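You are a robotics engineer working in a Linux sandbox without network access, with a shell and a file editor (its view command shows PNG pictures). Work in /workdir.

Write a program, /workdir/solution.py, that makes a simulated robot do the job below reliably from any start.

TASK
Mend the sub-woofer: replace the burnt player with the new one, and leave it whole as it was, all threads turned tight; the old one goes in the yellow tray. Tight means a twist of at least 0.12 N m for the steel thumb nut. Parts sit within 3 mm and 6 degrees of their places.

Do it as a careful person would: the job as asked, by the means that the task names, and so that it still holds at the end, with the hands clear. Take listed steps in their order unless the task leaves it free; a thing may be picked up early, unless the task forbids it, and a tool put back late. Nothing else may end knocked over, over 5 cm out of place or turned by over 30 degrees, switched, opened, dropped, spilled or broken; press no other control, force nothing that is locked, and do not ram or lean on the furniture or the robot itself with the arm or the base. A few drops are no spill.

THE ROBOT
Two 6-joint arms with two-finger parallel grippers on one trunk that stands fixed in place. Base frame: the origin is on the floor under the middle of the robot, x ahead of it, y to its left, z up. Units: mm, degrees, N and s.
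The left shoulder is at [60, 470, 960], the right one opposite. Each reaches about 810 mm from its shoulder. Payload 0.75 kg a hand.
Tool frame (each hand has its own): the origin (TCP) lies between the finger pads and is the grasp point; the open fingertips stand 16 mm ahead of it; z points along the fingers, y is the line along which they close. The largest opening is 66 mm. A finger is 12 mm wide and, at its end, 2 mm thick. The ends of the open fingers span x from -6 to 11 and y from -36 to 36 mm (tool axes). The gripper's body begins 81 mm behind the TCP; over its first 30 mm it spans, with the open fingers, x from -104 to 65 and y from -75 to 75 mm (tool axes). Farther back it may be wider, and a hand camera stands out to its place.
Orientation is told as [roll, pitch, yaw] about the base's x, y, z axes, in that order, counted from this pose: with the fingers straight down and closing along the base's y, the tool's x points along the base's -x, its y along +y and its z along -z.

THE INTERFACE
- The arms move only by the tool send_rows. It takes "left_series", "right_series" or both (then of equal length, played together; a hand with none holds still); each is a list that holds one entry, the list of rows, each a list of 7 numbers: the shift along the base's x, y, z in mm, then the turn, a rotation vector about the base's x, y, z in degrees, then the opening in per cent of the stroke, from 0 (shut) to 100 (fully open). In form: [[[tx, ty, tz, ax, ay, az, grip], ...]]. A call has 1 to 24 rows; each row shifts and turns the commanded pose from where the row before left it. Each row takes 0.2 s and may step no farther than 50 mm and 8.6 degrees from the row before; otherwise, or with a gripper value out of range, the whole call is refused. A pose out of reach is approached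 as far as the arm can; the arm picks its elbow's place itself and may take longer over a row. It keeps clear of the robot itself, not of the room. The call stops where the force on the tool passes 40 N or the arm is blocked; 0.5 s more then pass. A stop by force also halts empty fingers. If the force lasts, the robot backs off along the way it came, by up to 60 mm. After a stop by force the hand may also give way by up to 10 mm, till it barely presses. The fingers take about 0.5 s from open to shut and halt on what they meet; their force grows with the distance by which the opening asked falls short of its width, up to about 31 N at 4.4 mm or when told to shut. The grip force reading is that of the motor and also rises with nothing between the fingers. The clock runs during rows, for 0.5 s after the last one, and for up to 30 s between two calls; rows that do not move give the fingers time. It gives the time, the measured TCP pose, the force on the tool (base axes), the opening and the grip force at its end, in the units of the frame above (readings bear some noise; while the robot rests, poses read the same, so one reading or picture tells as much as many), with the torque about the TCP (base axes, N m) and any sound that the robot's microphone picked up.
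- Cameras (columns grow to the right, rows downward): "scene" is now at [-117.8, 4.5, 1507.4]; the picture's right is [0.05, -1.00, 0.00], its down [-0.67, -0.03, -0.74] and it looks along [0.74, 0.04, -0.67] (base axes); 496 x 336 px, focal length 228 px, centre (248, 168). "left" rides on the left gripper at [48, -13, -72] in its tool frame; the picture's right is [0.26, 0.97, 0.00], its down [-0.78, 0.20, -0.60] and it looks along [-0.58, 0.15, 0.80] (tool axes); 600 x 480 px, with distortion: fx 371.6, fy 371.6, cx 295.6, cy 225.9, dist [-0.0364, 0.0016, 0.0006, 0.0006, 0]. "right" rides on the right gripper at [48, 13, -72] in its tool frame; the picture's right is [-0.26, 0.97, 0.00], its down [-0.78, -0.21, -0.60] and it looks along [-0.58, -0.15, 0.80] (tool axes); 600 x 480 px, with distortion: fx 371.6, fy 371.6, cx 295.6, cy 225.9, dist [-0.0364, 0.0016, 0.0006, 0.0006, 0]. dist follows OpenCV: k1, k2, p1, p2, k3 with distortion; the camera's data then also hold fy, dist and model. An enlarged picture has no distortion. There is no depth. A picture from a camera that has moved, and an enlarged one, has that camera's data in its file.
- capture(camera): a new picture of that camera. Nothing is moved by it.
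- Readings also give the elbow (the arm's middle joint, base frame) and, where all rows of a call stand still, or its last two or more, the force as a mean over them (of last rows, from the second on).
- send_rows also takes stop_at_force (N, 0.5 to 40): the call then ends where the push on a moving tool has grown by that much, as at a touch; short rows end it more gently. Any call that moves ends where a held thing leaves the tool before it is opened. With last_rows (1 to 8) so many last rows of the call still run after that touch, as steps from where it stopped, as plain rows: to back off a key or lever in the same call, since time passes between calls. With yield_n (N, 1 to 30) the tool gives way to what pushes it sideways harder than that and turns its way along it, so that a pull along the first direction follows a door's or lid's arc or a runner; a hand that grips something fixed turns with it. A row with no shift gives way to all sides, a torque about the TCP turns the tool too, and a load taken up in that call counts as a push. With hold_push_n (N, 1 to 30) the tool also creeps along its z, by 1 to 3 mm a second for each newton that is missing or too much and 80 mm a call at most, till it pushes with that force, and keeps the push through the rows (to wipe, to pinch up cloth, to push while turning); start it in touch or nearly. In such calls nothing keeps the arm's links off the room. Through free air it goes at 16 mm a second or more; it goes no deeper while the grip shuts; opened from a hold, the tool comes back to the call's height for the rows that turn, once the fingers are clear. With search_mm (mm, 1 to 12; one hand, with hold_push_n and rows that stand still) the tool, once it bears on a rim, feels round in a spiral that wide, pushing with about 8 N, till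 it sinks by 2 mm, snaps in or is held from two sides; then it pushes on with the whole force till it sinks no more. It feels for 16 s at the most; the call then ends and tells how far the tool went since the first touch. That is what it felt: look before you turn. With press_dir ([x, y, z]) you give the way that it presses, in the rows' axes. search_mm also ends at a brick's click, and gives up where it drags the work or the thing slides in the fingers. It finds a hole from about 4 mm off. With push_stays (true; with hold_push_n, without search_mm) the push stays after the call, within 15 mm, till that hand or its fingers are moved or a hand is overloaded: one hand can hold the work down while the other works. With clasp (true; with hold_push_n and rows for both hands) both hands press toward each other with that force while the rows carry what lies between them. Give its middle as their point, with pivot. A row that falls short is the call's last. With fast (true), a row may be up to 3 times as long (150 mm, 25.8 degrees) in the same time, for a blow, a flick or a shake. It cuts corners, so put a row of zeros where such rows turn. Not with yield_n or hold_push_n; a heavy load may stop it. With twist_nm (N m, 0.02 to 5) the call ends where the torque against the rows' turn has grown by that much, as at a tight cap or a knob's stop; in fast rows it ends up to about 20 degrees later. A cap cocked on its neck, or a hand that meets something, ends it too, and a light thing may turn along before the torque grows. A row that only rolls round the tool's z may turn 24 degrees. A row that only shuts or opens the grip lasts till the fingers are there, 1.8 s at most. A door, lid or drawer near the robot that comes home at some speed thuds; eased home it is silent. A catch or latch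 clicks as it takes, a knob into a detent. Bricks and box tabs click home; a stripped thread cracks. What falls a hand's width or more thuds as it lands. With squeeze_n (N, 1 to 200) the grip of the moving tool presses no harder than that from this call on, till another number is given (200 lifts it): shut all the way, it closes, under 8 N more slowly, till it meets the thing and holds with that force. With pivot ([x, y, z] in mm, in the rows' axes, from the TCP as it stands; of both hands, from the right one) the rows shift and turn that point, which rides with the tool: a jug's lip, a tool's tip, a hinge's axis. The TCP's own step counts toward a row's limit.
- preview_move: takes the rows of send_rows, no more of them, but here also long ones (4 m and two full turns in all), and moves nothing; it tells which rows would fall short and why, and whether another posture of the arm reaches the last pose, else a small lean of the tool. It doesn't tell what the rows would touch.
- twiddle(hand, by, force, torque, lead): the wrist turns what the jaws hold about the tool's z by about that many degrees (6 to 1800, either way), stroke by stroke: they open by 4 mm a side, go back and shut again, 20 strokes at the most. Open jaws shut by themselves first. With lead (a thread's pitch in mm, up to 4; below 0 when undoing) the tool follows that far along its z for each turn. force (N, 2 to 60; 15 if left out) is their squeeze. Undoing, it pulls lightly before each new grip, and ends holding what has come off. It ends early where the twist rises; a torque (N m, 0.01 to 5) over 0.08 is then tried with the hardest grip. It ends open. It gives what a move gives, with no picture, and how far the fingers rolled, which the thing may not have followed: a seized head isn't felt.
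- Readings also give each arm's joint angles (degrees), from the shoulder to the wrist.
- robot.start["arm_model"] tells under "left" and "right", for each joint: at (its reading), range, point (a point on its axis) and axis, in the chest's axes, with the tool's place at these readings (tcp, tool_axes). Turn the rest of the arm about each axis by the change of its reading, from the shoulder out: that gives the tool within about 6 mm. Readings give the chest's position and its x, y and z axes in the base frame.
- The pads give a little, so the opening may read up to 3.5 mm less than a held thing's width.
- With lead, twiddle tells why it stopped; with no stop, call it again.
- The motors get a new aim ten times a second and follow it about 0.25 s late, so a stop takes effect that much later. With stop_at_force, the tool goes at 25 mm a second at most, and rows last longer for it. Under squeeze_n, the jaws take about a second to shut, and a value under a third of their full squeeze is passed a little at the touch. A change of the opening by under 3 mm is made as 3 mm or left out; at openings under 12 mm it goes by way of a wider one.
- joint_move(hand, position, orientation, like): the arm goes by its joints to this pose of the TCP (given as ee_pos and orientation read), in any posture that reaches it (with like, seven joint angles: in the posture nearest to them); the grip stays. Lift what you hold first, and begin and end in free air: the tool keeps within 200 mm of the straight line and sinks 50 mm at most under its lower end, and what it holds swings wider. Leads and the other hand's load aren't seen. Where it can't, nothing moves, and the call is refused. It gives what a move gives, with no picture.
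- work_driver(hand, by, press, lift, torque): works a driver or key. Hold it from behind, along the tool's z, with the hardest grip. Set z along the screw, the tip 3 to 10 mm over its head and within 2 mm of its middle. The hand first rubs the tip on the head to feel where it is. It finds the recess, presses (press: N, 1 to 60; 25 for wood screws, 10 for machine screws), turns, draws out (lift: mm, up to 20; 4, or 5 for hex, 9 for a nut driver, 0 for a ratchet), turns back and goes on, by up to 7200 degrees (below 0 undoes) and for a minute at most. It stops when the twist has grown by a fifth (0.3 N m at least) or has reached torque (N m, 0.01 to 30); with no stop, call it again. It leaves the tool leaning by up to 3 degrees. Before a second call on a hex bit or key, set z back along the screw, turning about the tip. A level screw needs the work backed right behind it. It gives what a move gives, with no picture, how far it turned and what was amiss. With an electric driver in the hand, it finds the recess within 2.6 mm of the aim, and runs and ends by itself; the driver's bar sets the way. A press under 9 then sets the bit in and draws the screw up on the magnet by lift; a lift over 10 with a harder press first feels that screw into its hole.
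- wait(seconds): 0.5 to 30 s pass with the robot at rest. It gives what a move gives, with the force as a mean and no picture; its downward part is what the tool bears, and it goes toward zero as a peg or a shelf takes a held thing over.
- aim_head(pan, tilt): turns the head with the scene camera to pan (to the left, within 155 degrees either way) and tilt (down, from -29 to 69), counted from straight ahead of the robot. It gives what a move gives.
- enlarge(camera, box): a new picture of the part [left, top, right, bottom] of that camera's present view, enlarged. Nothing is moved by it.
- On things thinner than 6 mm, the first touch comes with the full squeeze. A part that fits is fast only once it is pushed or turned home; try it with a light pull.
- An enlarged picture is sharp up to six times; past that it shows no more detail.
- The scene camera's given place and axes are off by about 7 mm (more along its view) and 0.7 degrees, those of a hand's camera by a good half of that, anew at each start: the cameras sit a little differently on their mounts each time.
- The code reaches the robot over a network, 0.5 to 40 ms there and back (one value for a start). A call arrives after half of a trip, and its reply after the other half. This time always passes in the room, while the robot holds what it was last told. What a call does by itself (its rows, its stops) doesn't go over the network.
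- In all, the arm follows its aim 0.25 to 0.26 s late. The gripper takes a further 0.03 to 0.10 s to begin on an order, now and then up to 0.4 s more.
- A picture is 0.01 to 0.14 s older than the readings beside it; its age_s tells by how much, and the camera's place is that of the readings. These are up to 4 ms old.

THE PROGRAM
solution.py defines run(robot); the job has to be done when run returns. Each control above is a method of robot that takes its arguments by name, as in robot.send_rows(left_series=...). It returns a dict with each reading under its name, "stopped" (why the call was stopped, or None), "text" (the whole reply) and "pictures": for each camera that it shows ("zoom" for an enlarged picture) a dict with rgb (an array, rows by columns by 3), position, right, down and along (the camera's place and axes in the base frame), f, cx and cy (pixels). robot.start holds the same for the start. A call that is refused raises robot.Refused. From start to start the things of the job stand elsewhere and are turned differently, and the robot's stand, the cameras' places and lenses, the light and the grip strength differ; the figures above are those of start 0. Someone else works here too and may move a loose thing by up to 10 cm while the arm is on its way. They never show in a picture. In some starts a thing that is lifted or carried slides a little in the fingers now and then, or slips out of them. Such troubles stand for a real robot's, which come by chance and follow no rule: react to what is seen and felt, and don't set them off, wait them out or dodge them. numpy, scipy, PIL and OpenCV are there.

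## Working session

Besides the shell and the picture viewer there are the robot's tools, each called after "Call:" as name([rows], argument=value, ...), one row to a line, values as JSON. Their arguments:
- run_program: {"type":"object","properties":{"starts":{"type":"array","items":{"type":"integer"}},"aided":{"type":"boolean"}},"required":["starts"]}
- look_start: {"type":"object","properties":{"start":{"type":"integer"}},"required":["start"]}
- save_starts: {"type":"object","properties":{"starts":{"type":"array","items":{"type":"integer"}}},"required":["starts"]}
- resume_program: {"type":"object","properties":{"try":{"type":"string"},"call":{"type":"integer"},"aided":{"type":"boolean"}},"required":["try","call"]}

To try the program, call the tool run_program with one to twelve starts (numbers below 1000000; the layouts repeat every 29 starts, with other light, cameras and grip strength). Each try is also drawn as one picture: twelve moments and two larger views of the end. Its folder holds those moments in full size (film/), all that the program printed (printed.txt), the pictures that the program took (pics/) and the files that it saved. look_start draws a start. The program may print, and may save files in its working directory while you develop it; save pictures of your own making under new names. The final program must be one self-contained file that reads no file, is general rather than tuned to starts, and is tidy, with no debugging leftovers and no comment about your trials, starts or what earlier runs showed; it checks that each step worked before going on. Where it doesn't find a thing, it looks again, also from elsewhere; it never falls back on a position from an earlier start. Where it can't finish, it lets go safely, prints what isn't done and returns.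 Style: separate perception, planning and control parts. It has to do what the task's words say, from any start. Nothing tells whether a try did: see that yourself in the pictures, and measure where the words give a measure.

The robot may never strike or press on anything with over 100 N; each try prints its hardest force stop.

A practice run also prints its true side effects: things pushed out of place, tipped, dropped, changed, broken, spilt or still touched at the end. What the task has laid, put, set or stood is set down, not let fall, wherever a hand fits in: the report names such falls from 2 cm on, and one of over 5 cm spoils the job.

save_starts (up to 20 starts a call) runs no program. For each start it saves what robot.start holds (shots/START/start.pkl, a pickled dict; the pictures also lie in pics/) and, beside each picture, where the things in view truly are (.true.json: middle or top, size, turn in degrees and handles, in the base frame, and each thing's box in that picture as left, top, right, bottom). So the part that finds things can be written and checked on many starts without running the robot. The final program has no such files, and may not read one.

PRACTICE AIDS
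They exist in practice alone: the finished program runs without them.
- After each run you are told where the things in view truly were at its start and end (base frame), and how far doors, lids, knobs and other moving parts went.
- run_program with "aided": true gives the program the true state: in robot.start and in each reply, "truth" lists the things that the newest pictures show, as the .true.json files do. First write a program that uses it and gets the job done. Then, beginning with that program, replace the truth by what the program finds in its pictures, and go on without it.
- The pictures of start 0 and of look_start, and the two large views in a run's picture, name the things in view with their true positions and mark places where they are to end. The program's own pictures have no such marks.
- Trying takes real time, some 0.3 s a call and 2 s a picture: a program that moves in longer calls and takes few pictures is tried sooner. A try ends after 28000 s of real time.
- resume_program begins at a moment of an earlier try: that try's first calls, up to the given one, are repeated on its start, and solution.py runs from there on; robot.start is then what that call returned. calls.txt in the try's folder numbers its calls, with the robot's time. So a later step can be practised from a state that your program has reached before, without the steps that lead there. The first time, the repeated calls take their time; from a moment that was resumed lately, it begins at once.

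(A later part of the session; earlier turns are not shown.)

```bash
cd /workdir && cat src/g_plan.py
```

```text
# ======================================================================================
# Planning
# ======================================================================================

CRUISE = 180.  # the height over the table that fingers and loads keep on their way
LEAST_SLACK, EASY_SLACK = 16., 55.  # an arm that is nearly stretched moves in jerks and misreads forces
STAND_FRONT = 256.  # the x behind which a lowered gripper meets the robot's own stand
LEANS = np.arange(-50, 51, 10)
PANEL_CENTROID = 25.  # how high over its rim the face panel's weight acts
FIT_FORCE, CABINET_WEIGHT = 25., 17.  # N
NUT_RESTS = [(-70., 3.), (-20., 3.)]  # where the nuts and the clamp frame wait in the open cabinet
FRAME_RESTS = np.array([shift(*PORT, TUBE_TOP) @ spin(angle) for angle in (0, 180)])


class Relief:
    """A map of heights over the table, to tell where hands and parts have room."""

    def __init__(self, bench, but=None, booked=()):
        self.table = bench.table
        self.heights = bench.ground.copy()
        for shape, T in [(thing.shape, thing.pose) for thing in bench.resting(but)] + list(booked):
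            for corners in shape.corners:
                corners, patch = apply(T, corners), np.zeros_like(self.heights)
                cv2.fillConvexPoly(patch, cv2.convexHull(map_cells(corners)), corners[:, 2].max() - self.table)
                np.maximum(self.heights, patch, out=self.heights)
        self._grown = {0: self.heights}

    def top(self, points, margin=0):
        """The greatest height within the margin of each point."""
        if margin not in self._grown:
            self._grown[margin] = cv2.dilate(self.heights, disc(margin))
        cells = map_cells(points)
        return self._grown[margin][cells[..., 1], cells[..., 0]]

    def has_room(self, part, poses, margin, level=0.):
        outline = grid(*[np.linspace(-half, half, int(half / 5) + 2) for half in part.half], [0])
        if not part.period:
            outline, margin = np.zeros((1, 3)), margin + part.half[0]
        heights = self.top(spread_out(poses, outline), margin)
        return (np.abs(heights - level) < 1).all(-1)

    def clears(self, arm, tools, opening, margin):
        """Which of the tool poses leave fingers, gripper and forearm clear of everything."""
        fingers, body = hand_points(opening)
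        wrist = arm.wrist(tools)[:, None]
        forearm = wrist + unit(arm.shoulder - wrist) * np.arange(0, 241, 40)[:, None]
        free = np.ones(len(tools), bool)
        for points, around, above in ((spread_out(tools, fingers), margin / 5, -4),
                                      (spread_out(tools, body), margin, 6), (forearm, 35, 35)):
            free &= (points[..., 2] - self.table - self.top(points, around) > above).all(-1)
        return free


def hand_points(opening):
    """Points on the fingers, and on the rail, the cameras and the wrist behind them (tool frame)."""
    fingers = np.array([(x, side * (opening / 2 + y), TIP - h)
                        for h in (0, 6, 13, 21, 30, 42, 55, 70, 85) for side in (-1, 1)
                        for x, y in ((-2.6 - .36 * h, 0), (7.2 + .2 * h, 0), (7.2 + .2 * h, 2 + .44 * h))])
    return fingers, np.r_[grid((-32, 0, 32), np.linspace(-75, 75, 9), (-81, -105)),
                          grid((-16, 16), np.linspace(-1, 1, 7) * (opening / 2 + 42), [-68]),
                          grid((-104, -85, -66, -48, 48, 65), (-28, 0, 28), (-81, -105, -130)),
                          grid((-36, 36), (-36, 36), (-130, -160, -190, -225))]


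def spread_out(poses, points):
    return np.einsum("nij,pj->npi", poses[:, :3, :3], points, optimize=True) + poses[:, None, :3, 3]


def grasps(part, leans=(0,), slides=(0,), rocks=(0,)):
    """The tool's poses on a part, and how much of a makeshift each is. The tool may lean
    about the closing line, be slid along the part, and be rocked about the part's length."""
    choices, poses = grid(part.closings, leans, slides, rocks), []
    for closing, lean, slide, rock in choices:
        rise = 4 * np.cos(np.radians(lean)) + 5 * abs(np.sin(np.radians(lean)))
        deeper = np.radians(abs(rock)) * part.width / 2
        poses.append(shift(*part.hold + (slide, 0, rise)) @ pose(turn((rock, 0, 0))) @ spin(closing)
                     @ pose(FINGERS_DOWN @ turn((0, lean, 0))) @ shift(-1.5, 0, 4 - TIP + deeper))
    return np.array(poses), np.abs(choices[:, 1:]) @ (1, 1, 2)


def wall_grasps(hollow, leans):
    """The tool's poses on the four walls of the overturned face panel. A tool that leans far takes
    a wall near the corner, so that the next wall can't catch behind the fingers' roots."""
    x, y = hollow.half - 1
    walls = (shift(y=y), x), (shift(y=-y), x), (shift(x) @ spin(90), y), (shift(-x) @ spin(90), y)
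    holds = [wall @ shift(np.round(hold[0, 2]) * (48 - half)) @ hold for wall, half in walls for hold in grasps(hollow, leans)[0]]
    return np.array(holds), np.zeros(len(holds))


def tipping(hollow, hold):
    """The poses of a tool that holds the overturned face panel, in the frame in which that is to lie face up: from
    where it has stood the panel on one edge, past its balance, to where it has drawn out and let the other edge down."""
    tool = OVERTURN @ hold
    way = unit(tool[:3, 2] * (1, 1, 0))
    half, axis = np.abs(way[:2]) @ hollow.half, np.cross(UP, way)
    balance = np.degrees(np.arctan2(half, PANEL_CENTROID))
    stood = shift(*half * way) @ pose(turn((balance - 11) * axis)) @ shift(*-half * way) @ tool
    draw = np.r_[-(half + 35 + stood[:3, 3] @ way) * way + (62 - stood[2, 3]) * UP, 25 * axis]
    return [moved(stood, share * draw) for share in np.linspace(0, 1, 4)]


def within_reach(arm, tool, spare=8.):
    """The tool's pose, leaned about the fingertips as far as the arm needs to get there."""
    tip = shift(*apply(tool, TIP * UP))
    lean = tip @ pose(turn(.5 * np.cross(arm.outward(tip[:3, 3]), UP))) @ inv(tip)
    for _ in range(140):
        if arm.slack(tool) >= spare:
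            break
        tool = lean @ tool
    return tool


def leaning(arm, place, roll, lean, aside=0.):
    """The turn of a tool at a place: rolled from facing outward, then leaned outward or aside from that."""
    axis = turn(aside * UP) @ np.cross(arm.outward(place), UP)
    return turn(lean * axis) @ turn((arm.bearing(place) + roll) * UP) @ FINGERS_DOWN


def viewpoint(arm, mount, target, distance, roll=0., lean=0.):
    """A tool pose from which the hand's camera has the target in plain view."""
    sight = mount[:3, :3] @ unit((0, -.24, 1))
    for lean in np.arange(lean, 75, 2):
        R = leaning(arm, target, roll, lean)
        tool = pose(R, target - R @ (mount[:3, 3] + distance * sight))
        if arm.slack(tool) > 20:
            break
    return tool


def route(arm, start, goal, height=lambda tool: 0):
    """Tool poses that lead up, across at the height that each needs, and down to the goal, a row apart."""
    def describe(tool):
        lean = turn(-arm.bearing(tool[:3, 3]) * UP) @ np.cross(-UP, tool[:3, 2])
        return np.r_[tool[:3, 3], unit(lean) * (180 - tilt(tool)), arm.roll(tool)]

    def build(state):
        return pose(turn(arm.bearing(state[:3]) * UP) @ turn(state[3:6]) @ turn(state[6] * UP) @ FINGERS_DOWN, state[:3])

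    corners = np.array([describe(start)] * 2 + [describe(goal)] * 2)
    corners[1:3, 2] = np.maximum(corners[1:3, 2], (height(start), height(goal)))
    poses = []
    for here, there, pace, across in zip(corners, corners[1:], (20, 44, 20), (False, True, False)):
        change = there - here
        swing = 10 * max(norm(gap(build(here + change * (share + .1)), build(here + change * share))[3:])
                         for share in (0, .45, .9))
        count = int(np.ceil(max(norm(change[:3]) / pace, swing / 8) - .01))
        tools = [build(here + change * (k + 1) / count) for k in range(count)]
        poses += [within_reach(arm, shift(z=across * max(height(tool) - tool[2, 3], 0)) @ tool) for tool in tools]
        poses += poses[-1:]
    return poses


class Leg:
    """One pick and place: which arm takes the part, as standing how, by which grasp, to where."""

    def __init__(self, side, stance, grasp, makeshift, target, last):
        self.side, self.stance, self.grasp, self.makeshift = side, stance, grasp, makeshift
        self.target, self.last = target, last


class Planner:
    def __init__(self, bench, arms):
        self.bench, self.arms = bench, arms
        self.sides = list(arms)
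        self.worker = None  # the arm that takes the sub-woofer apart
        self.booked = {}  # the parking place of each part
        self.shunned = []  # tool poses at which a grasp has failed

    def costs(self, part, poses, choice, relief, spare=0.):
        """What it costs to hold a part at each pose, by arm and grasp; infinite where it can't be."""
        (holds, makeshift), poses = choice, np.reshape(poses, (-1, 1, 4, 4))
        tools = poses @ holds
        raised, carried = tools.copy(), tools.copy()
        raised[..., 2, 3] = np.minimum(tools[..., 2, 3] + 100, relief.table + CRUISE + 2 * TIP)
        carried[..., 2, 3] += relief.table + CRUISE + 10 - poses[..., 2, 3]
        alike = [np.abs(tools - tool)[..., :3, :] < (.1, .1, .1, 8) for tool in self.shunned]
        failures = sum(same.all((-1, -2)) + .6 * same[..., 3].all(-1) for same in alike)
        costs = np.full((len(tools), len(self.arms), len(holds)), np.inf)
        for index, arm in enumerate(self.arms.values()):
            roll, slack = np.abs(arm.roll(tools)), arm.slack(shift(z=part.depth + 15) @ tools)
            near = np.linalg.norm((arm.wrist(tools) - arm.shoulder)[..., :2], axis=-1)
            fine = (slack > LEAST_SLACK + spare) & (roll < 135 - spare) & (near > 215 + spare)
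            fine &= tools[..., 0, 3] - 80 * tools[..., 0, 2] > STAND_FRONT + spare
            fine &= (np.abs(arm.bend(raised) - 65) < 45 - min(spare, 0) / 2) & (arm.bend(carried) < 121)
            fine &= np.abs(arm.wrist_roll(tools)) < 163
            if fine.any():
                fine[fine] = relief.clears(arm, tools[fine], part.gape, 10 + spare)
            price = makeshift + (roll / 30) ** 2 + np.maximum(EASY_SLACK - slack, 0) + 50 * failures
            costs[:, index] = np.where(fine, price, np.inf)
        return costs

    def stances(self, part):
        """Turns of a part that don't matter, or that the closing fingers will give it, and their costs."""
        if part.seated:
            return [(np.eye(4), 0)]
        if not part.period:
            return [(spin(angle), 25 * bool(angle) + abs(angle) / 3) for angle in range(-90, 90, 15)]
        if not part.plumb:
            middle = shift(z=part.height * 2 / 3)
            return [(middle @ spin(swing) @ pose(turn((rock, 0, 0))) @ inv(middle), 8 * abs(rock) + 5 * abs(swing))
                    for rock, swing in grid((0, -8, 8, -16, 16, -24, 24), (0, -15, 15))]
        return [(np.eye(4), 0)]

    def booked_relief(self, part):
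        return Relief(self.bench, part, [(other.shape, T) for other, T in self.booked.items() if other is not part])

    def free_spots(self, part, headings, margin, pitch=15):
        """The poses on the bare table where a part has room, also from the places booked for others.
        The clamp frame has its rest in the open cabinet as well."""
        relief = self.booked_relief(part)
        places = grid(np.arange(*MAP_X, pitch), np.arange(*MAP_Y, pitch), [self.bench.table])
        places = places[relief.top(places, margin) == 0]
        poses = np.array([shift(*place) @ spin(angle) for place in places for angle in headings]).reshape(-1, 4, 4)
        poses = poses[relief.has_room(part, poses, margin)]
        if part is self.bench.frame and not self.bench.panel.seated:
            return np.r_[poses, self.bench.woofer.pose @ FRAME_RESTS]
        return poses

    def choice(self, part, relief):
        """The grasps worth weighing for a part; the last is the one by which a hand holds it, if one does."""
        choices = [wall_grasps(part, (-20, 0, 20)) if part is self.bench.hollow else grasps(part, LEANS)]
        if part.held:
            choices.append(([part.leg.grasp], [part.leg.makeshift]))
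        elif part is self.bench.frame and not part.seated:
            more = grasps(part, LEANS, (0, -12, 12, -24, 24, -36, 36, -50, 50), (0, -8, 8, -16, 16))
            best = self.taking_costs(part, [part.pose], more, relief).min((0, 1)).argsort()[:12]
            choices.append([column[best] for column in more])
        return [np.concatenate(column) for column in zip(*choices)]

    def eased_costs(self, *question):
        return np.minimum(self.costs(*question), self.costs(*question, -6) + 60)

    def rough_costs(self, *question):
        """The costs at poses that a part will only come to roughly."""
        return np.minimum(self.costs(*question, 8), self.costs(*question) + 60)

    def taking_costs(self, part, *question):
        """The loose clamp frame may lie among the parts on the deck; it is best taken where there is room to spare."""
        costs = self.eased_costs(part, *question)
        if part is self.bench.frame and not part.seated:
            costs += 150 * np.isinf(self.costs(part, *question, 10))
        return costs

    def leg(self, part, goals, prices=0.):
        """The first leg of the cheapest way to one of the goals, if need be by way of the table."""
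        relief, goals = Relief(self.bench, part), np.reshape(goals, (-1, 4, 4))
        holds, makeshift = choice = self.choice(part, relief)
        turns, turn_costs = map(np.array, zip(*self.stances(part)))
        take = self.taking_costs(part, part.pose @ turns, choice, relief) + turn_costs[:, None, None]
        direct = self.eased_costs(part, goals, choice, relief) + np.reshape(prices, (-1, 1, 1))
        if part.plumb:
            take[..., (makeshift > 0) & part.seated] = np.inf
            direct[..., (makeshift > 0) & any(norm(self.bench.off_seat(part, goal)[:3]) < 10 for goal in goals[:1])] = np.inf
        if part.held:
            take[:] = np.inf
            take[0, self.sides.index(part.leg.side), -1] = 0
        put, targets = direct, goals
        for bearable, margin, spare, pitch in ((120, 25, 8, 25), (500, 13, 0, 15)):
            if len(goals) and (take.min(0) + put.min(0)).min() > bearable:
                spots = self.free_spots(part, range(0, 360, 20 if part.period else 45), margin, pitch)
                stop, targets = self.costs(part, spots, choice, relief, spare), np.r_[goals, spots]
                for _ in range(2):
                    put = np.r_[direct, stop + (stop + put.min(0)).min((1, 2), keepdims=True) + 80]
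        total = take.min(0) + put.min(0, initial=np.inf)
        if not np.isfinite(total.min()):
            raise NoRoom(f"no way was found to move the {part.name}")
        arm, grasp = np.unravel_index(total.argmin(), total.shape)
        stance, target = take[:, arm, grasp].argmin(), put[:, arm, grasp].argmin()
        return Leg(self.sides[arm], turns[stance], holds[grasp], makeshift[grasp], targets[target], target < len(goals))

    def waypoints(self, part, target):
        """The wide face panel goes straight over the cabinet's edge, and is turned only above the table.
        The clamp frame goes straight across the player's side, and lengthwise only over the middle of the deck."""
        box = self.bench.woofer.pose
        near, far = sorted((inv(box) @ T for T in (part.pose, target)), key=lambda T: norm(T[:2, 3] - part.seat[:2, 3]))
        if part is self.bench.panel and norm(near[:2, 3]) < 30 and abs(heading(far)) > 25:
            return [box @ shift(*far[:2, 3], CRUISE)]
        if part is self.bench.frame and norm(near[:2, 3] - CRADLE) < 15 and norm(far[:2, 3] - PORT) < 15:
            return [box @ shift(y=PORT[1] - CRADLE[1]) @ near]
        return []

    def tipping_costs(self, spots, holds, relief):
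        """What it costs to tip the overturned face panel over onto each spot, and to get it back into its seat."""
        hollow, panel = self.bench.hollow, self.bench.panel
        costs = sum(self.rough_costs(hollow, spots, (np.array(tools), 0), relief) / 2
                    for tools in zip(*[tipping(hollow, hold) for hold in holds]))
        for index, hold in enumerate(OVERTURN @ holds):  # on its edge, the panel juts out by its own height
            jutting = spots @ shift(*panel.height * unit(hold[:3, 2] * (1, 1, 0)))
            costs[~relief.has_room(panel, jutting, 2), :, index] += 200
        choice, seat = grasps(panel, LEANS), self.bench.woofer.pose @ panel.seat
        back = self.rough_costs(panel, spots, choice, relief) + self.eased_costs(panel, seat, choice, relief)
        return costs + back.min((1, 2), keepdims=True)

    def righting(self):
        """The next leg of the way by which the overturned face panel gets face up onto the bare table:
        the last one tips it over, and one before it lays it where a leaning hand can get at it."""
        hollow, panel = self.bench.hollow, self.bench.panel
        self.booked.clear()
        relief, spots = Relief(self.bench, panel), self.free_spots(panel, range(0, 360, 15), 6)
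        spots = spots[spots[:, 0, 3] < self.bench.woofer.pose[0, 3] + 90]  # the cabinet may hide things behind it
        choice = wall_grasps(hollow, (-47, -40, -33, 33, 40, 47))
        put = self.tipping_costs(spots, choice[0], relief)
        cheapest = put.min(0, initial=np.inf)
        total = self.eased_costs(hollow, hollow.pose, choice, relief)[0] + cheapest
        if np.isfinite(total.min()):
            arm, grasp = np.unravel_index(total.argmin(), total.shape)
            return Leg(self.sides[arm], np.eye(4), choice[0][grasp], 0, spots[put[:, arm, grasp].argmin()], True)
        prices = (self.rough_costs(hollow, spots, choice, relief) + cheapest).min((1, 2))
        leg = self.leg(hollow, spots[np.isfinite(prices)], prices[np.isfinite(prices)] / 4)
        leg.last = False
        return leg

    def deepened(self, arm, part, hold):
        """A grasp that goes past the underside of the thin clamp frame, as far as there is room."""
        if part is not self.bench.frame:
            return hold
        holds = np.array([hold @ shift(z=depth) for depth in (4.5, 2, 0)])
        free = Relief(self.bench, part).clears(arm, shift(z=-3) @ part.pose @ holds[:-1], part.gape, 4)
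        return holds[np.argmax([*free, True])]

    def book(self, part, cramped=True):
        """Books a place on the table for a seated part, near its seat and well clear of other things."""
        relief = self.booked_relief(part)
        seat = self.bench.woofer.pose @ part.seat
        tools = shift(z=part.depth + 15) @ seat @ grasps(part)[0]
        usable = np.array([(arm.slack(tools) > LEAST_SLACK) & (abs(arm.roll(tools)) < 125) & (side == self.worker)
                           for side, arm in self.arms.items()])
        for margin, spare, pitch in ((26, 12, 15), (20, 8, 15), (13, 2, 10), (10, -2, 7.5))[:4 if cramped else 2]:
            spots = self.free_spots(part, heading(seat) + np.arange(-120, 121, 2 * pitch), margin, pitch)
            if part is self.bench.panel and margin >= 20:  # no leaning hand could fetch it if it were pushed away
                spots = spots[self.arms[self.worker].slack(spots @ grasps(part)[0][0]) > 120]
            costs = np.where(usable, self.costs(part, spots, grasps(part), relief, spare), np.inf).min((1, 2))
            costs += [norm(gap(spot, seat)) / 5 + max(STAND_FRONT + 80 - apply(spot, part.hold)[0], 0) / 2 for spot in spots]
            if np.isfinite(costs).any():
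                self.booked[part] = spots[costs.argmin()]
                return self.booked[part]
        raise NoRoom(f"there is no room on the table for the {part.name}")

    def slide_is_free(self, goals, margin):
        woofer, relief = self.bench.woofer, Relief(self.bench, self.bench.woofer)
        free = relief.has_room(woofer, goals, margin)
        for share in (.3, .6):
            free &= relief.has_room(woofer, share * goals + (1 - share) * woofer.pose, 0)
        return free

    def working_place(self, wanted):
        """The nearest place for the sub-woofer where the arm with more room reaches every part
        upright and with the slack wanted, and that leaves room for the face panel."""
        bench, box = self.bench, self.bench.woofer.pose
        if self.worker is None:
            spots = self.free_spots(bench.frame, (0, 90), 30) @ grasps(bench.frame)[0][0]
            self.worker = max(self.arms, key=lambda side: np.sum(self.arms[side].slack(spots) > 30))
        tools = np.array([shift(z=part.depth + 15) @ part.seat @ grasps(part)[0][0]
                          for part in (bench.panel, bench.frame, *bench.knobs, *bench.nuts)])
        steps = sorted(grid(np.arange(-200, 201, 5), np.arange(-200, 201, 5)), key=norm)
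        places = np.array([shift(*step) @ box for step in steps])
        slack = self.arms[self.worker].slack(places[:, None] @ tools).min(1)
        if slack[0] > max(wanted - 15, LEAST_SLACK + 4):
            places = places[:1]
        else:
            places = places[np.abs(slack - wanted) < 3]
            places = places[self.slide_is_free(places, 18)]
        for place in places[:25:8]:
            with bench.woofer.supposed_at(place), suppress(NoRoom):
                self.book(bench.panel, cramped=wanted < 2 * LEAST_SLACK)
                self.booked[bench.woofer] = place
                return place
        raise NoRoom("the sub-woofer can't be brought within reach")

    def slide(self, goal):
        """The arm and the grasp on the port's ring by which to slide the sub-woofer to the goal."""
        woofer, choice = self.bench.woofer, grasps(self.bench.woofer, LEANS)
        costs = (self.costs(woofer, [woofer.pose], choice, Relief(self.bench))
                 + self.costs(woofer, [goal], choice, Relief(self.bench, woofer)))[0]
        if not np.isfinite(costs.min()):
            raise Mishap("the sub-woofer is out of reach")
        arm, grasp = np.unravel_index(costs.argmin(), costs.shape)
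        return self.sides[arm], choice[0][grasp]

    def steadying(self, arm, part, puller):
        """The pose of shut fingers that best keeps the cabinet from tipping while another tool pulls at a part."""
        if part is self.bench.panel:
            spots = grid(CRADLE[0] + np.arange(-10, 23, 4), [CRADLE[1]], [PANEL_TOP + 1])
        else:
            spots = grid(np.arange(-90, 21, 10), (-60, -15, 0, 15), [PANEL_TOP])
        edges, distances = np.r_[np.eye(2), -np.eye(2)], np.tile(self.bench.panel.half, 2)
        tipping = FIT_FORCE * (distances + edges @ apply(part.seat, part.hold)[:2]) - CABINET_WEIGHT * distances
        tools, costs = [], []
        for spot in spots:
            place = apply(self.bench.woofer.pose, spot)
            for roll, lean, aside in grid((-45, 0, 45), (50, 56, 62), (-25, 25)):
                R = leaning(arm, place, roll - aside, lean, aside)
                lowest = min(grid((-2.6, 7.2), (-2, 2), [TIP]), key=lambda corner: R[2] @ corner)
                tools.append(pose(R, place - R @ lowest))
                costs.append((tipping / (distances + edges @ spot[:2])).max() + lean / 10)
        tools, other = np.array(tools), cKDTree(apply(puller, np.concatenate(hand_points(part.width))))
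        swept = np.concatenate([points - back * UP for points in hand_points(0) for back in (0, 40, 80)])
        room = other.query(spread_out(shift(z=10) @ tools, swept), distance_upper_bound=45)[0].min(1)
        fine = (room > 22) & (arm.slack(tools) > LEAST_SLACK) & (arm.bend(tools) > 20)
        fine &= Relief(self.bench).clears(arm, shift(z=2) @ tools, 0, 10)
        if not fine.any():
            raise Mishap("the other hand can't hold the sub-woofer down")
        costs += np.maximum(40 - room, 0) + 5 * np.maximum(25 - arm.slack(tools), 0)
        if part is self.bench.panel:  # it jumps up as it comes free, so no finger should lie flat over it
            costs += 100 * (np.abs(tools[:, 2, 1]) > .7)
        return tools[np.where(fine, costs, np.inf).argmin()]
```

```bash
cd /workdir && cat src/k_job.py
```

```text
# ======================================================================================
# The job
# ======================================================================================

ATTEMPTS = 10


class Job:
    def __init__(self, robot):
        arms = {side: Kinematics(robot.start, side) for side in ("left", "right")}
        calibration = Calibration(arms, shift(z=TABLE_GUESS))
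        self.bench = Bench(calibration)
        self.hands = {side: Hand(robot, side, calibration) for side in arms}
        self.eyes = Eyes(robot, self.bench, self.hands, calibration)
        self.planner = Planner(self.bench, arms)
        self.skills = Skills(self.bench, self.hands, self.eyes, self.planner)
        self.home = None  # where the sub-woofer stood at first
        self.cleared = []  # what has been moved out of the fallen face panel's way

    def steps(self):
        bench = self.bench
        first, second = bench.nuts
        return [("find the things", self.survey, ()),
                ("bring the sub-woofer within reach", self.make_room, ()),
                *[(f"pull off {knob.name}", self.park, (knob,)) for knob in bench.knobs],
                ("lift off the face panel", self.park, (bench.panel,)),
                *[(f"undo {nut.name}", self.remove_nut, (nut, rest)) for nut, rest in zip(bench.nuts, NUT_RESTS)],
                ("lift off the clamp frame", self.remove_frame, ()),
                ("put the burnt player in the tray", self.discard, ()),
                ("put in the new player", self.insert, (bench.new,)),
                ("put back the clamp frame", self.insert, (bench.frame,)),
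                (f"screw on {first.name}", self.screw_on, (first, False)),
                (f"screw on {second.name}", self.screw_on, (second, True)),
                *[(f"tighten {nut.name}", self.screw_on, (nut, True)) for nut in bench.nuts],
                ("press the face panel home", self.push_on, (bench.panel, (12, 0, 32))),
                *[(f"press {knob.name} home", self.push_on, (knob, knob.height * UP)) for knob in bench.knobs],
                ("slide the sub-woofer back", self.slide_back, ())]

    def attempt(self, step, *arguments):
        """Does a step; after a mishap it backs off, looks for what has gone, and tries again."""
        trouble = None
        for _ in range(ATTEMPTS):
            try:
                if trouble:
                    print(f"Trying again: {trouble}.")
                    for hand in self.hands.values():
                        hand.withdraw()
                if isinstance(trouble, Lost):
                    self.eyes.find_again(trouble.part)
                if tilt(self.bench.panel.pose) > 90:
                    self.right_panel()
                return step(*arguments)
            except Mishap as mishap:
                trouble = mishap
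        raise trouble

    def give_up(self):
        """Sets down what is held, and takes the hands clear."""
        for hand in self.hands.values():
            with suppress(Mishap):
                hand.withdraw()
                if hand.load:
                    self.skills.put_aside(hand.load)
            with suppress(Mishap):
                hand.retire()

    # ---- the steps

    def survey(self):
        self.eyes.survey()
        self.home = self.bench.woofer.pose

    def make_room(self):
        woofer = self.bench.woofer
        self.eyes.review(woofer.pose[:3, 3])
        for slack in np.linspace(EASY_SLACK, LEAST_SLACK + 12, 4):
            with suppress(NoRoom):
                place = self.unhindered(lambda: self.planner.working_place(slack))
                return self.skills.slide(place) if norm(gap(place, woofer.pose)) > 5 else None
        raise NoRoom("the sub-woofer can't be brought within reach")

    def unhindered(self, plan):
        """Books places by a plan. If only the new player stands in its way, that is moved aside."""
        new = self.bench.new
        self.planner.booked.clear()
        if new.carrier is not None:
            return plan()
        with suppress(NoRoom):
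            return plan()
        place, new.local = new.local, None
        try:
            result = plan()
        finally:
            new.local = place
        self.move_aside(new, self.bench.woofer)
        return result

    def move_aside(self, part, away_from):
        spots = self.planner.free_spots(part, range(0, 360, 30), 20, 20)
        self.lay(part, None, spots, [max(350 - norm(gap(spot, away_from.pose)[:2]), 0) / 3 for spot in spots])

    def right_panel(self):
        """Turns the fallen face panel face up. If there is no room for that, it makes some for the next attempt."""
        bench = self.bench
        try:
            self.skills.turn_over()
        except NoRoom:
            loose = [part for part in (*bench.knobs, bench.new) if bench.on_table(part) and part not in self.cleared]
            for part in sorted(loose, key=lambda part: norm(gap(part.pose, bench.panel.pose)[:2])):
                with suppress(NoRoom):
                    self.move_aside(part, bench.panel)
                    self.cleared.append(part)
                    break
            raise

    def lay(self, part, base, places, prices=0., loosen=None):
        hand, target = self.skills.bring(part, lambda: base.pose @ np.array(places) if base else places, prices, loosen)
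        self.skills.set_down(hand, base, target)
        return hand

    def park(self, part):
        """Pulls a push fit off and lays it on the table, leaving room for the face panel."""
        def book():
            return [self.planner.book(other) for other in dict.fromkeys((self.bench.panel, part))][-1]

        if not self.bench.on_table(part):
            self.eyes.review(self.unhindered(book)[:3, 3])
            self.lay(part, None, [self.unhindered(book)], loosen=self.skills.unplug)

    def remove_nut(self, nut, rest):
        places = [shift(*rest, DECK) @ spin(angle) for angle in (-90, 90)]
        self.lay(nut, self.bench.woofer, places, loosen=self.skills.unscrew)

    def remove_frame(self):
        if not self.bench.on_table(self.bench.frame):
            self.lay(self.bench.frame, self.bench.woofer, FRAME_RESTS, (0, 15))

    def discard(self):
        old, tray, angles = self.bench.old, self.bench.tray, grid((0, 180), (0, -15, 15, -30, 30))
        self.eyes.review(tray.pose[:3, 3])
        hand = self.lay(old, tray, [shift(z=TRAY_FLOOR) @ spin(angle) for angle in angles.sum(1)], np.abs(angles[:, 1]))
        self.eyes.locate(hand, tray)
        corners = apply(inv(tray.pose) @ old.pose, np.concatenate(old.shape.corners))
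        if (np.abs(corners[:, :2]) > tray.half + 5).any():
            raise Mishap("the burnt player is not in the tray")

    def insert(self, part):
        if not part.seated:
            angles = np.arange(0, 360, part.period)
            hand = self.skills.mate(part, [part.seat @ spin(angle) for angle in angles], part.depth, 2, angles / 12)
            self.skills.release(hand, self.bench.woofer)
            self.check_seat(hand, part)

    def push_on(self, part, spot):
        """Presses a push fit home: in the grip, and if that is not enough, with the fingertips on a spot."""
        with suppress(NoRoom):
            self.park(part)  # where an earlier attempt has gone wrong
        if part is self.bench.panel and not part.held:  # it hides the sub-woofer from the hand that carries it
            self.eyes.inspect(self.skills.call_hand(self.planner.worker))
        hand = self.skills.mate(part, [part.seat], part.depth, 5)
        home = hand.press(26)
        self.skills.release(hand, self.bench.woofer)
        self.check_seat(hand, part)
        if not home and not self.skills.push_home(hand, part, spot):
            raise Mishap(f"the {part.name} does not go home")

    def check_seat(self, hand, part):
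        if part is self.bench.panel:
            self.bench.seat(part)
        self.eyes.confirm(hand, part)
        error = self.bench.off_seat(part)
        aside = norm(error[:2]) + min(error[2], 0) / 2  # a slanting view mixes up height and place
        if aside > 2.5 or abs(error[2]) > 5 or part.period and abs(wrap(error[5], part.period)) > 5:
            raise Mishap(f"the {part.name} does not sit in its place")
        self.bench.seat(part)

    def screw_on(self, nut, tight):
        skills = self.skills
        if nut.seated:
            leg = self.planner.leg(nut, [nut.pose])
            hand, hold = skills.call_hand(leg.side), leg.grasp
            skills.grasp(hand, nut, spin(-STROKE_TURN / 2) @ hold)
            hand.ease()
        else:
            hand, hold = skills.start_nut(nut)
        if nut.proud:
            skills.spin_nut(hand, nut, hold, -nut.proud / THREAD_PITCH)
        if tight:
            print(f"Tightened {nut.name} to {skills.tighten(hand, nut, hold):.2f} N m.")
        skills.let_go(hand, nut)

    def slide_back(self):
        if norm(gap(self.home, self.bench.woofer.pose)) > 15:
            self.eyes.review(self.home[:3, 3])
            self.skills.slide(self.home)
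        for hand in self.hands.values():
            hand.retire()


def run(robot):
    job = Job(robot)
    steps = job.steps()
    for index, (_, step, arguments) in enumerate(steps):
        try:
            job.attempt(step, *arguments)
        except Exception as trouble:
            job.give_up()
            print(f"Stopped: {trouble}. Not done: {'; '.join(name for name, _, _ in steps[index:])}.")
            return
    print("The sub-woofer is mended.")
```

```bash
cd /workdir && cat src/c_shapes.py | sed -n 1,152p; cat src/d_world.py
```

```text
# ======================================================================================
# Perception: what the things look like. Each has its origin in the middle of its underside
# and its x along its length; in the sub-woofer, x points to the bass port.
# ======================================================================================

TIP = 16.  # from the TCP to the fingertips
DECK, TUBE_TOP, PANEL_TOP = 110., 116.5, 142.  # the board under the face panel, the port's tube in it, and that panel
SHAFTS = [(-76., 38.), (-40., 38.), (-4., 38.)]
STUDS = [(-83., -38.), (23., -38.)]
CRADLE = (-30., -38.)
PORT = (62., 0.)
TRAY_FLOOR = 4.
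THREAD_PITCH, THREAD_LENGTH = .8, 5.2
OVERTURN = pose(turn((180, 0, 0)), (0, 0, 32))  # between the face panel and the hollow that it is when overturned


def finger_shape(opening, grown=0.):
    shape = Shape(.8)
    for side in (-1, 1):
        y = opening / 2 - .09
        front, rear, outer = np.array([[7.2, side * y, TIP], [-2.6, side * y, TIP - .19], [7.2, side * (y + 2.06), TIP]])
        for start, end in ((rear, rear + 40 * np.array([-.358, side * .1, -1])), (front, rear),
                           (outer + 30 * np.array([.202, side * .438, -1]), outer)):
            inset = .5 * unit(end - start)
            shape.line(start + inset, end - inset, -side)
        normals = np.array([[0, 0, 1], [1, 0, .202], [-1, 0, .358], [0, -side, -.1], [0, side, .438], [0, 0, -1]])
        shape.hull(normals, (normals * [front, front, rear, front, outer, -80 * UP]).sum(1) + grown)
        y0, y1 = sorted((side * (y + 4), side * (y + 30)))
        shape.block(0, 28, y0, y1, -70, -36)
    return shape


def cabinet_shape():
    shape = Shape(2.)
    shape.rect(-104.6, 104.6, -74.6, 74.6, DECK)
    shape.block(-104.5, 104.5, -74.5, 74.5, 0, DECK)
    shape.block(-50, 50, -83, -74.5, 10, 100)
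    shape.rect(-90.1, 13.4, 15.6, 61.8, 111.3, -1)
    shape.circle(*PORT, TUBE_TOP, 20.4, -1)
    shape.post(*PORT, DECK, TUBE_TOP, 24)
    for x, y in SHAFTS:
        shape.circle(x, y, 125.8, 8, 1)
        shape.post(x, y, DECK, 125.8, 8)
        shape.post(x, y, 135, 153, 3, -1)
    for x, y in STUDS:
        shape.post(x, y, 112, 133, 2.4, 0)
    for x, y in grid((-97, 97), (-67, 67)):
        shape.block(x - 4.5, x + 4.5, y - 4.5, y + 4.5, DECK, 117.5)
    ribs = Shape(2.)
    for x, y, dx, dy in ((0, 17.1, 42, 1.5), (0, -17.1, 42, 1.5), (44.15, 0, 1.5, 15), (-44.15, 0, 1.5, 15)):
        ribs.rect(x - dx, x + dx, y - dy, y + dy, 0, -1)
        ribs.block(x - dx, x + dx, y - dy, y + dy, 0, 4)
    return shape.join(ribs, (*CRADLE, DECK))


def panel_shape():
    shape = Shape(2.5)
    shape.rect(-105, 105, -75, 75, 32)
    shape.block(-105, 105, -75, 75, -1, 32)
    for y in (12, 5, -2, -9):
        shape.rect(-90, 0, y - 2.5, y, 32, -1)
    shape.rect(-67.5, 7.5, -50.5, -25.5, 32, -1)
    for x, y in SHAFTS:
        shape.circle(x, y, 32, 5, -1)
    shape.circle(*PORT, 40, 29)
    shape.circle(*PORT, 40, 24.9)
    shape.circle(*PORT, 30.1, 21.5, -1)
    shape.post(*PORT, 32, 40, 29)
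    shape.bore(*PORT, 30, 40, 24.9)
    shape.paint(GREY, grid((-97, 20, 97), (-65, 20, 65)), 32)
    return shape


def hollow_shape():
    """The face panel when it lies on its face."""
    shape = Shape(2.5)
    shape.rect(-105, 105, -75, 75, 32)
    shape.rect(-103, 103, -73, 73, 2, 1)
    shape.rect(-67.5, 7.5, 25.5, 50.5, 2, -1)
    shape.circle(*PORT, 2, 21.5, -1)
    for x, y in SHAFTS:
        shape.circle(x, -y, 2, 5, -1)
    for side in (-1, 1):
        shape.block(-105, 105, *sorted((73 * side, 75 * side)), 0, 32)
        shape.block(*sorted((103 * side, 105 * side)), -75, 75, 0, 32)
    shape.paint(GREY, grid((-85, 20, 90), (-55, 10, 60)), 2)
    return shape


def knob_shape():
    shape = Shape(1.2)
    shape.circle(0, 0, 15, 8)
    shape.circle(0, 0, 13.7, 8.9)
    shape.circle(0, 0, 0, 8.9, -1)
    shape.post(0, 0, 0, 13.7, 8.9, -1)
    shape.post(0, 0, 13.7, 15, 8)
    shape.paint(DARK, ring(5.5, 8), 15)
    return shape


def nut_shape():
    shape = Shape(1.)
    shape.circle(0, 0, 12, 10.6)
    shape.circle(0, 0, 3, 10.6)
    shape.circle(0, 0, 12, 2.75)
    shape.post(0, 0, 0, 12, 10.6)
    shape.paint(GREY, ring(6.5, 8), 12)
    return shape


def frame_shape():
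    shape = Shape(2.)
    shape.rect(-63, 63, -19, 19, 4.5)
    shape.rect(-37.5, 37.5, -12.3, 12.3, 4.5)
    for side in (-1, 1):
        shape.circle(53 * side, 0, 4.5, 3.6)
        shape.block(-63, 63, *sorted((12.3 * side, 19 * side)), 0, 4.5)
        shape.block(*sorted((37.5 * side, 63 * side)), -19, 19, 0, 4.5)
    shape.paint(GREY, grid((-56, -44, 44, 56), (-11, 11)), 4.5)
    return shape


def player_shape(new):
    shape = Shape(1.5)
    shape.rect(-34.9, 34.9, -10.6, 10.6, 33)
    shape.block(-34.9, 34.9, -10.6, 10.6, 9, 33)
    shape.rect(-42, 42, -15, 15, 9)
    shape.block(-42, 42, -15, 15, 0, 9)
    shape.paint(GREEN, np.r_[grid((-30, -10, 10, 30), (-13, 13)), grid((-39, 39), (-8, 8))], 9)
    for x in (-27.4, -19.5, -11.6, -3.7) if new else (-27.4,):
        shape.rect(x - 3.1, x + 3.1, -8.3, -3.7, 33, 1)
    if new:
        shape.rect(5.8, 21.2, 1.3, 7.5, 33, 1)
        shape.rect(7.2, 19.8, 2.7, 6.1, 33, -1)
        shape.paint(DARK, [(-32, 4), (-14, -2), (2, 6), (2, 0), (2, -6), (25, 3), (31, 3), (28, 7)], 33)
    else:
        shape.circle(-7.3, .6, 33, 9.5, 1)
        shape.rect(17.7, 35.5, -6, 6, 33, 1)
    return shape


def tray_shape():
    shape = Shape(3.)
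    shape.rect(-60, 60, -42.5, 42.5, 21.5)
    shape.block(-60, 60, -42.5, 42.5, 0, 4)
    for side in (-1, 1):
        shape.block(-60, 60, *sorted((39.5 * side, 42.5 * side)), 0, 21.5)
        shape.block(*sorted((57 * side, 60 * side)), -42.5, 42.5, 0, 21.5)
    shape.paint(YELLOW, grid((-45, -15, 15, 45), (-30, 30)), 14)
    return shape


# ======================================================================================
# The world as it is believed to be
# ======================================================================================

class Mishap(Exception):
    """A step did not go as expected."""


class NoRoom(Mishap):
    """No place was found for a thing, or no way to get it there."""


class Lost(Mishap):
    """A thing is not where it was believed to be."""

    def __init__(self, part):
        super().__init__(f"the {part.name} is not where it was expected")
        self.part = part


class Part:
    """A loose thing, where it is, and how it is handled.

    It stands on the table or rides on a carrier: the sub-woofer or a hand. `hold` is the place
    of the fingertips on it, `width` the opening read there, `closings` the headings of the hand.
    It meets its mates `depth` above its `seat`, and if it is `plumb`, only an upright hand gets it on and off.
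    The fingers shut no farther than `clench`, so that they pinch nothing else if it slips."""

    def __init__(self, name, shape, seat=(0, 0, 0), hold=(0, 0, 0), width=0., depth=0.,
                 closings=(0, 180), plumb=True, period=360, clearance=16, clench=0.):
        self.name, self.shape, self.seat = name, shape, shift(*seat)
        self.hold, self.width, self.depth = np.array(hold, float), width, depth
        self.closings, self.plumb = closings, plumb
        self.period = period  # it looks the same after this turn; 0 if it is round
        corners = np.concatenate(shape.corners)
        self.half, self.height = np.abs(corners[:, :2]).max(0), corners[:, 2].max()
        self.gape = min(width + clearance, 66.)
        self.clench = clench
        self.carrier, self.local, self.seated = None, None, False
        self.leg, self.gripped = None, None  # the plan by which it was last taken, and its pose in the tool then
        self.source = None  # the place from which it was last taken

    @property
    def pose(self):
        return self.local if self.carrier is None else self.carrier.pose @ self.local

    @property
    def held(self):
        return self.carrier is not None and not isinstance(self.carrier, Part)

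    @property
    def proud(self):
        """How far a seated part still is from being home."""
        return self.local[2, 3] - self.seat[2, 3]

    def place(self, T, carrier=None):
        self.local = T if carrier is None else inv(carrier.pose) @ T
        self.carrier, self.seated = carrier, False


class Woofer(Part):
    """The cabinet. Its place is part of the calibration, as the arms are gauged against it."""

    def __init__(self, calibration):
        super().__init__("sub-woofer", cabinet_shape(), hold=(*PORT, 143.3), width=57.4,
                         closings=range(0, 360, 10))
        self.calibration = calibration

    @property
    def pose(self):
        return self.calibration.box()

    @contextmanager
    def supposed_at(self, T):
        believed = self.calibration.state.copy()
        self.calibration.state[-4:-2] = T[:2, 3]
        try:
            yield
        finally:
            self.calibration.state = believed


class Bench:
    """All the things of the job."""

    def __init__(self, calibration):
        self.woofer = Woofer(calibration)
        self.knobs = [Part(f"knob {n + 1}", knob_shape(), (*at, 143), (0, 0, 4), 17.1, 11, period=0)
                      for n, at in enumerate(SHAFTS)]
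        self.panel = Part("face panel", panel_shape(), (0, 0, DECK), (*PORT, 32.3), 57.4, 15, (90, 270))
        self.nuts = [Part(f"thumb nut {n + 1}", nut_shape(), (*at, 125), (0, 0, 4), 19.4, 11, period=0)
                     for n, at in enumerate(STUDS)]
        self.frame = Part("clamp frame", frame_shape(), (*CRADLE, 119), (0, 0, .8), 36.8, 24, period=180,
                          clearance=8.5, clench=27)
        self.old, self.new = (Part(name, player_shape(new), (*CRADLE, DECK), (0, 0, 16), 20.9, 4, plumb=False)
                              for name, new in (("burnt player", False), ("new player", True)))
        self.tray = Part("yellow tray", tray_shape(), period=180)
        self.parts = [*self.knobs, self.panel, *self.nuts, self.frame, self.old]
        for part in self.parts:
            self.seat(part)
        self.parts += [self.new, self.tray]
        self.hollow = Part("overturned face panel", hollow_shape(), hold=(0, 0, 8), width=2.4, clearance=34)
        self.flat = [self.panel, self.hollow, self.frame]
        self.ground = None  # a map of the table and of what else stands on it

    @property
    def table(self):
        return self.woofer.pose[2, 3]

    def seat(self, part, proud=0.):
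        part.carrier, part.local, part.seated = self.woofer, shift(z=proud) @ part.seat, True

    def floors(self, part):
        """The heights over the table at which a part may have come to stand."""
        if part in (self.tray, self.panel) or self.ground is None:
            return [0]
        return [0, PANEL_TOP] if self.panel.seated else [0, DECK, PANEL_TOP - DECK]

    def footing(self, part):
        """A part's place, at the height of what it stands on."""
        x, y, z = part.pose[:3, 3]
        return np.array([x, y, min(self.table + np.array(self.floors(part)), key=lambda floor: abs(floor - z))])

    def on_table(self, part):
        return part.carrier is None and tilt(part.pose) < 8 and part.pose[2, 3] < self.table + 12

    def may_rest(self, part, T):
        """Whether a part at this pose reaches down to the things on the table, or to the cabinet under it."""
        corners = apply(inv(self.woofer.pose) @ T, np.concatenate(part.shape.corners))
        aboard, lowest = (np.abs(corners[:, :2].mean(0)) < self.woofer.half + 20).all(), corners[:, 2].min()
        return -15 < lowest < 45 or aboard and lowest < PANEL_TOP + 20

    def off_seat(self, part, T=None):
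        """The shift and the turn by which a part, or a pose of it, is out of its seat."""
        return gap(part.pose if T is None else T, self.woofer.pose @ part.seat)

    def assembly(self):
        """The cabinet with the parts that are in their seats, as one shape."""
        shape = Shape(2.).join(self.woofer.shape, (0, 0, 0))
        for part in self.parts:
            if part.seated:
                shape.join(part.shape, part.local[:3, 3])
        return shape

    def resting(self, but=None):
        """The things whose place is known and that no hand holds."""
        but = self.panel if but is self.hollow else but
        return [thing for thing in (self.woofer, *self.parts) if thing is not but and thing.pose is not None
                and (thing.carrier is None or thing.carrier is self.woofer and but is not self.woofer)]
```

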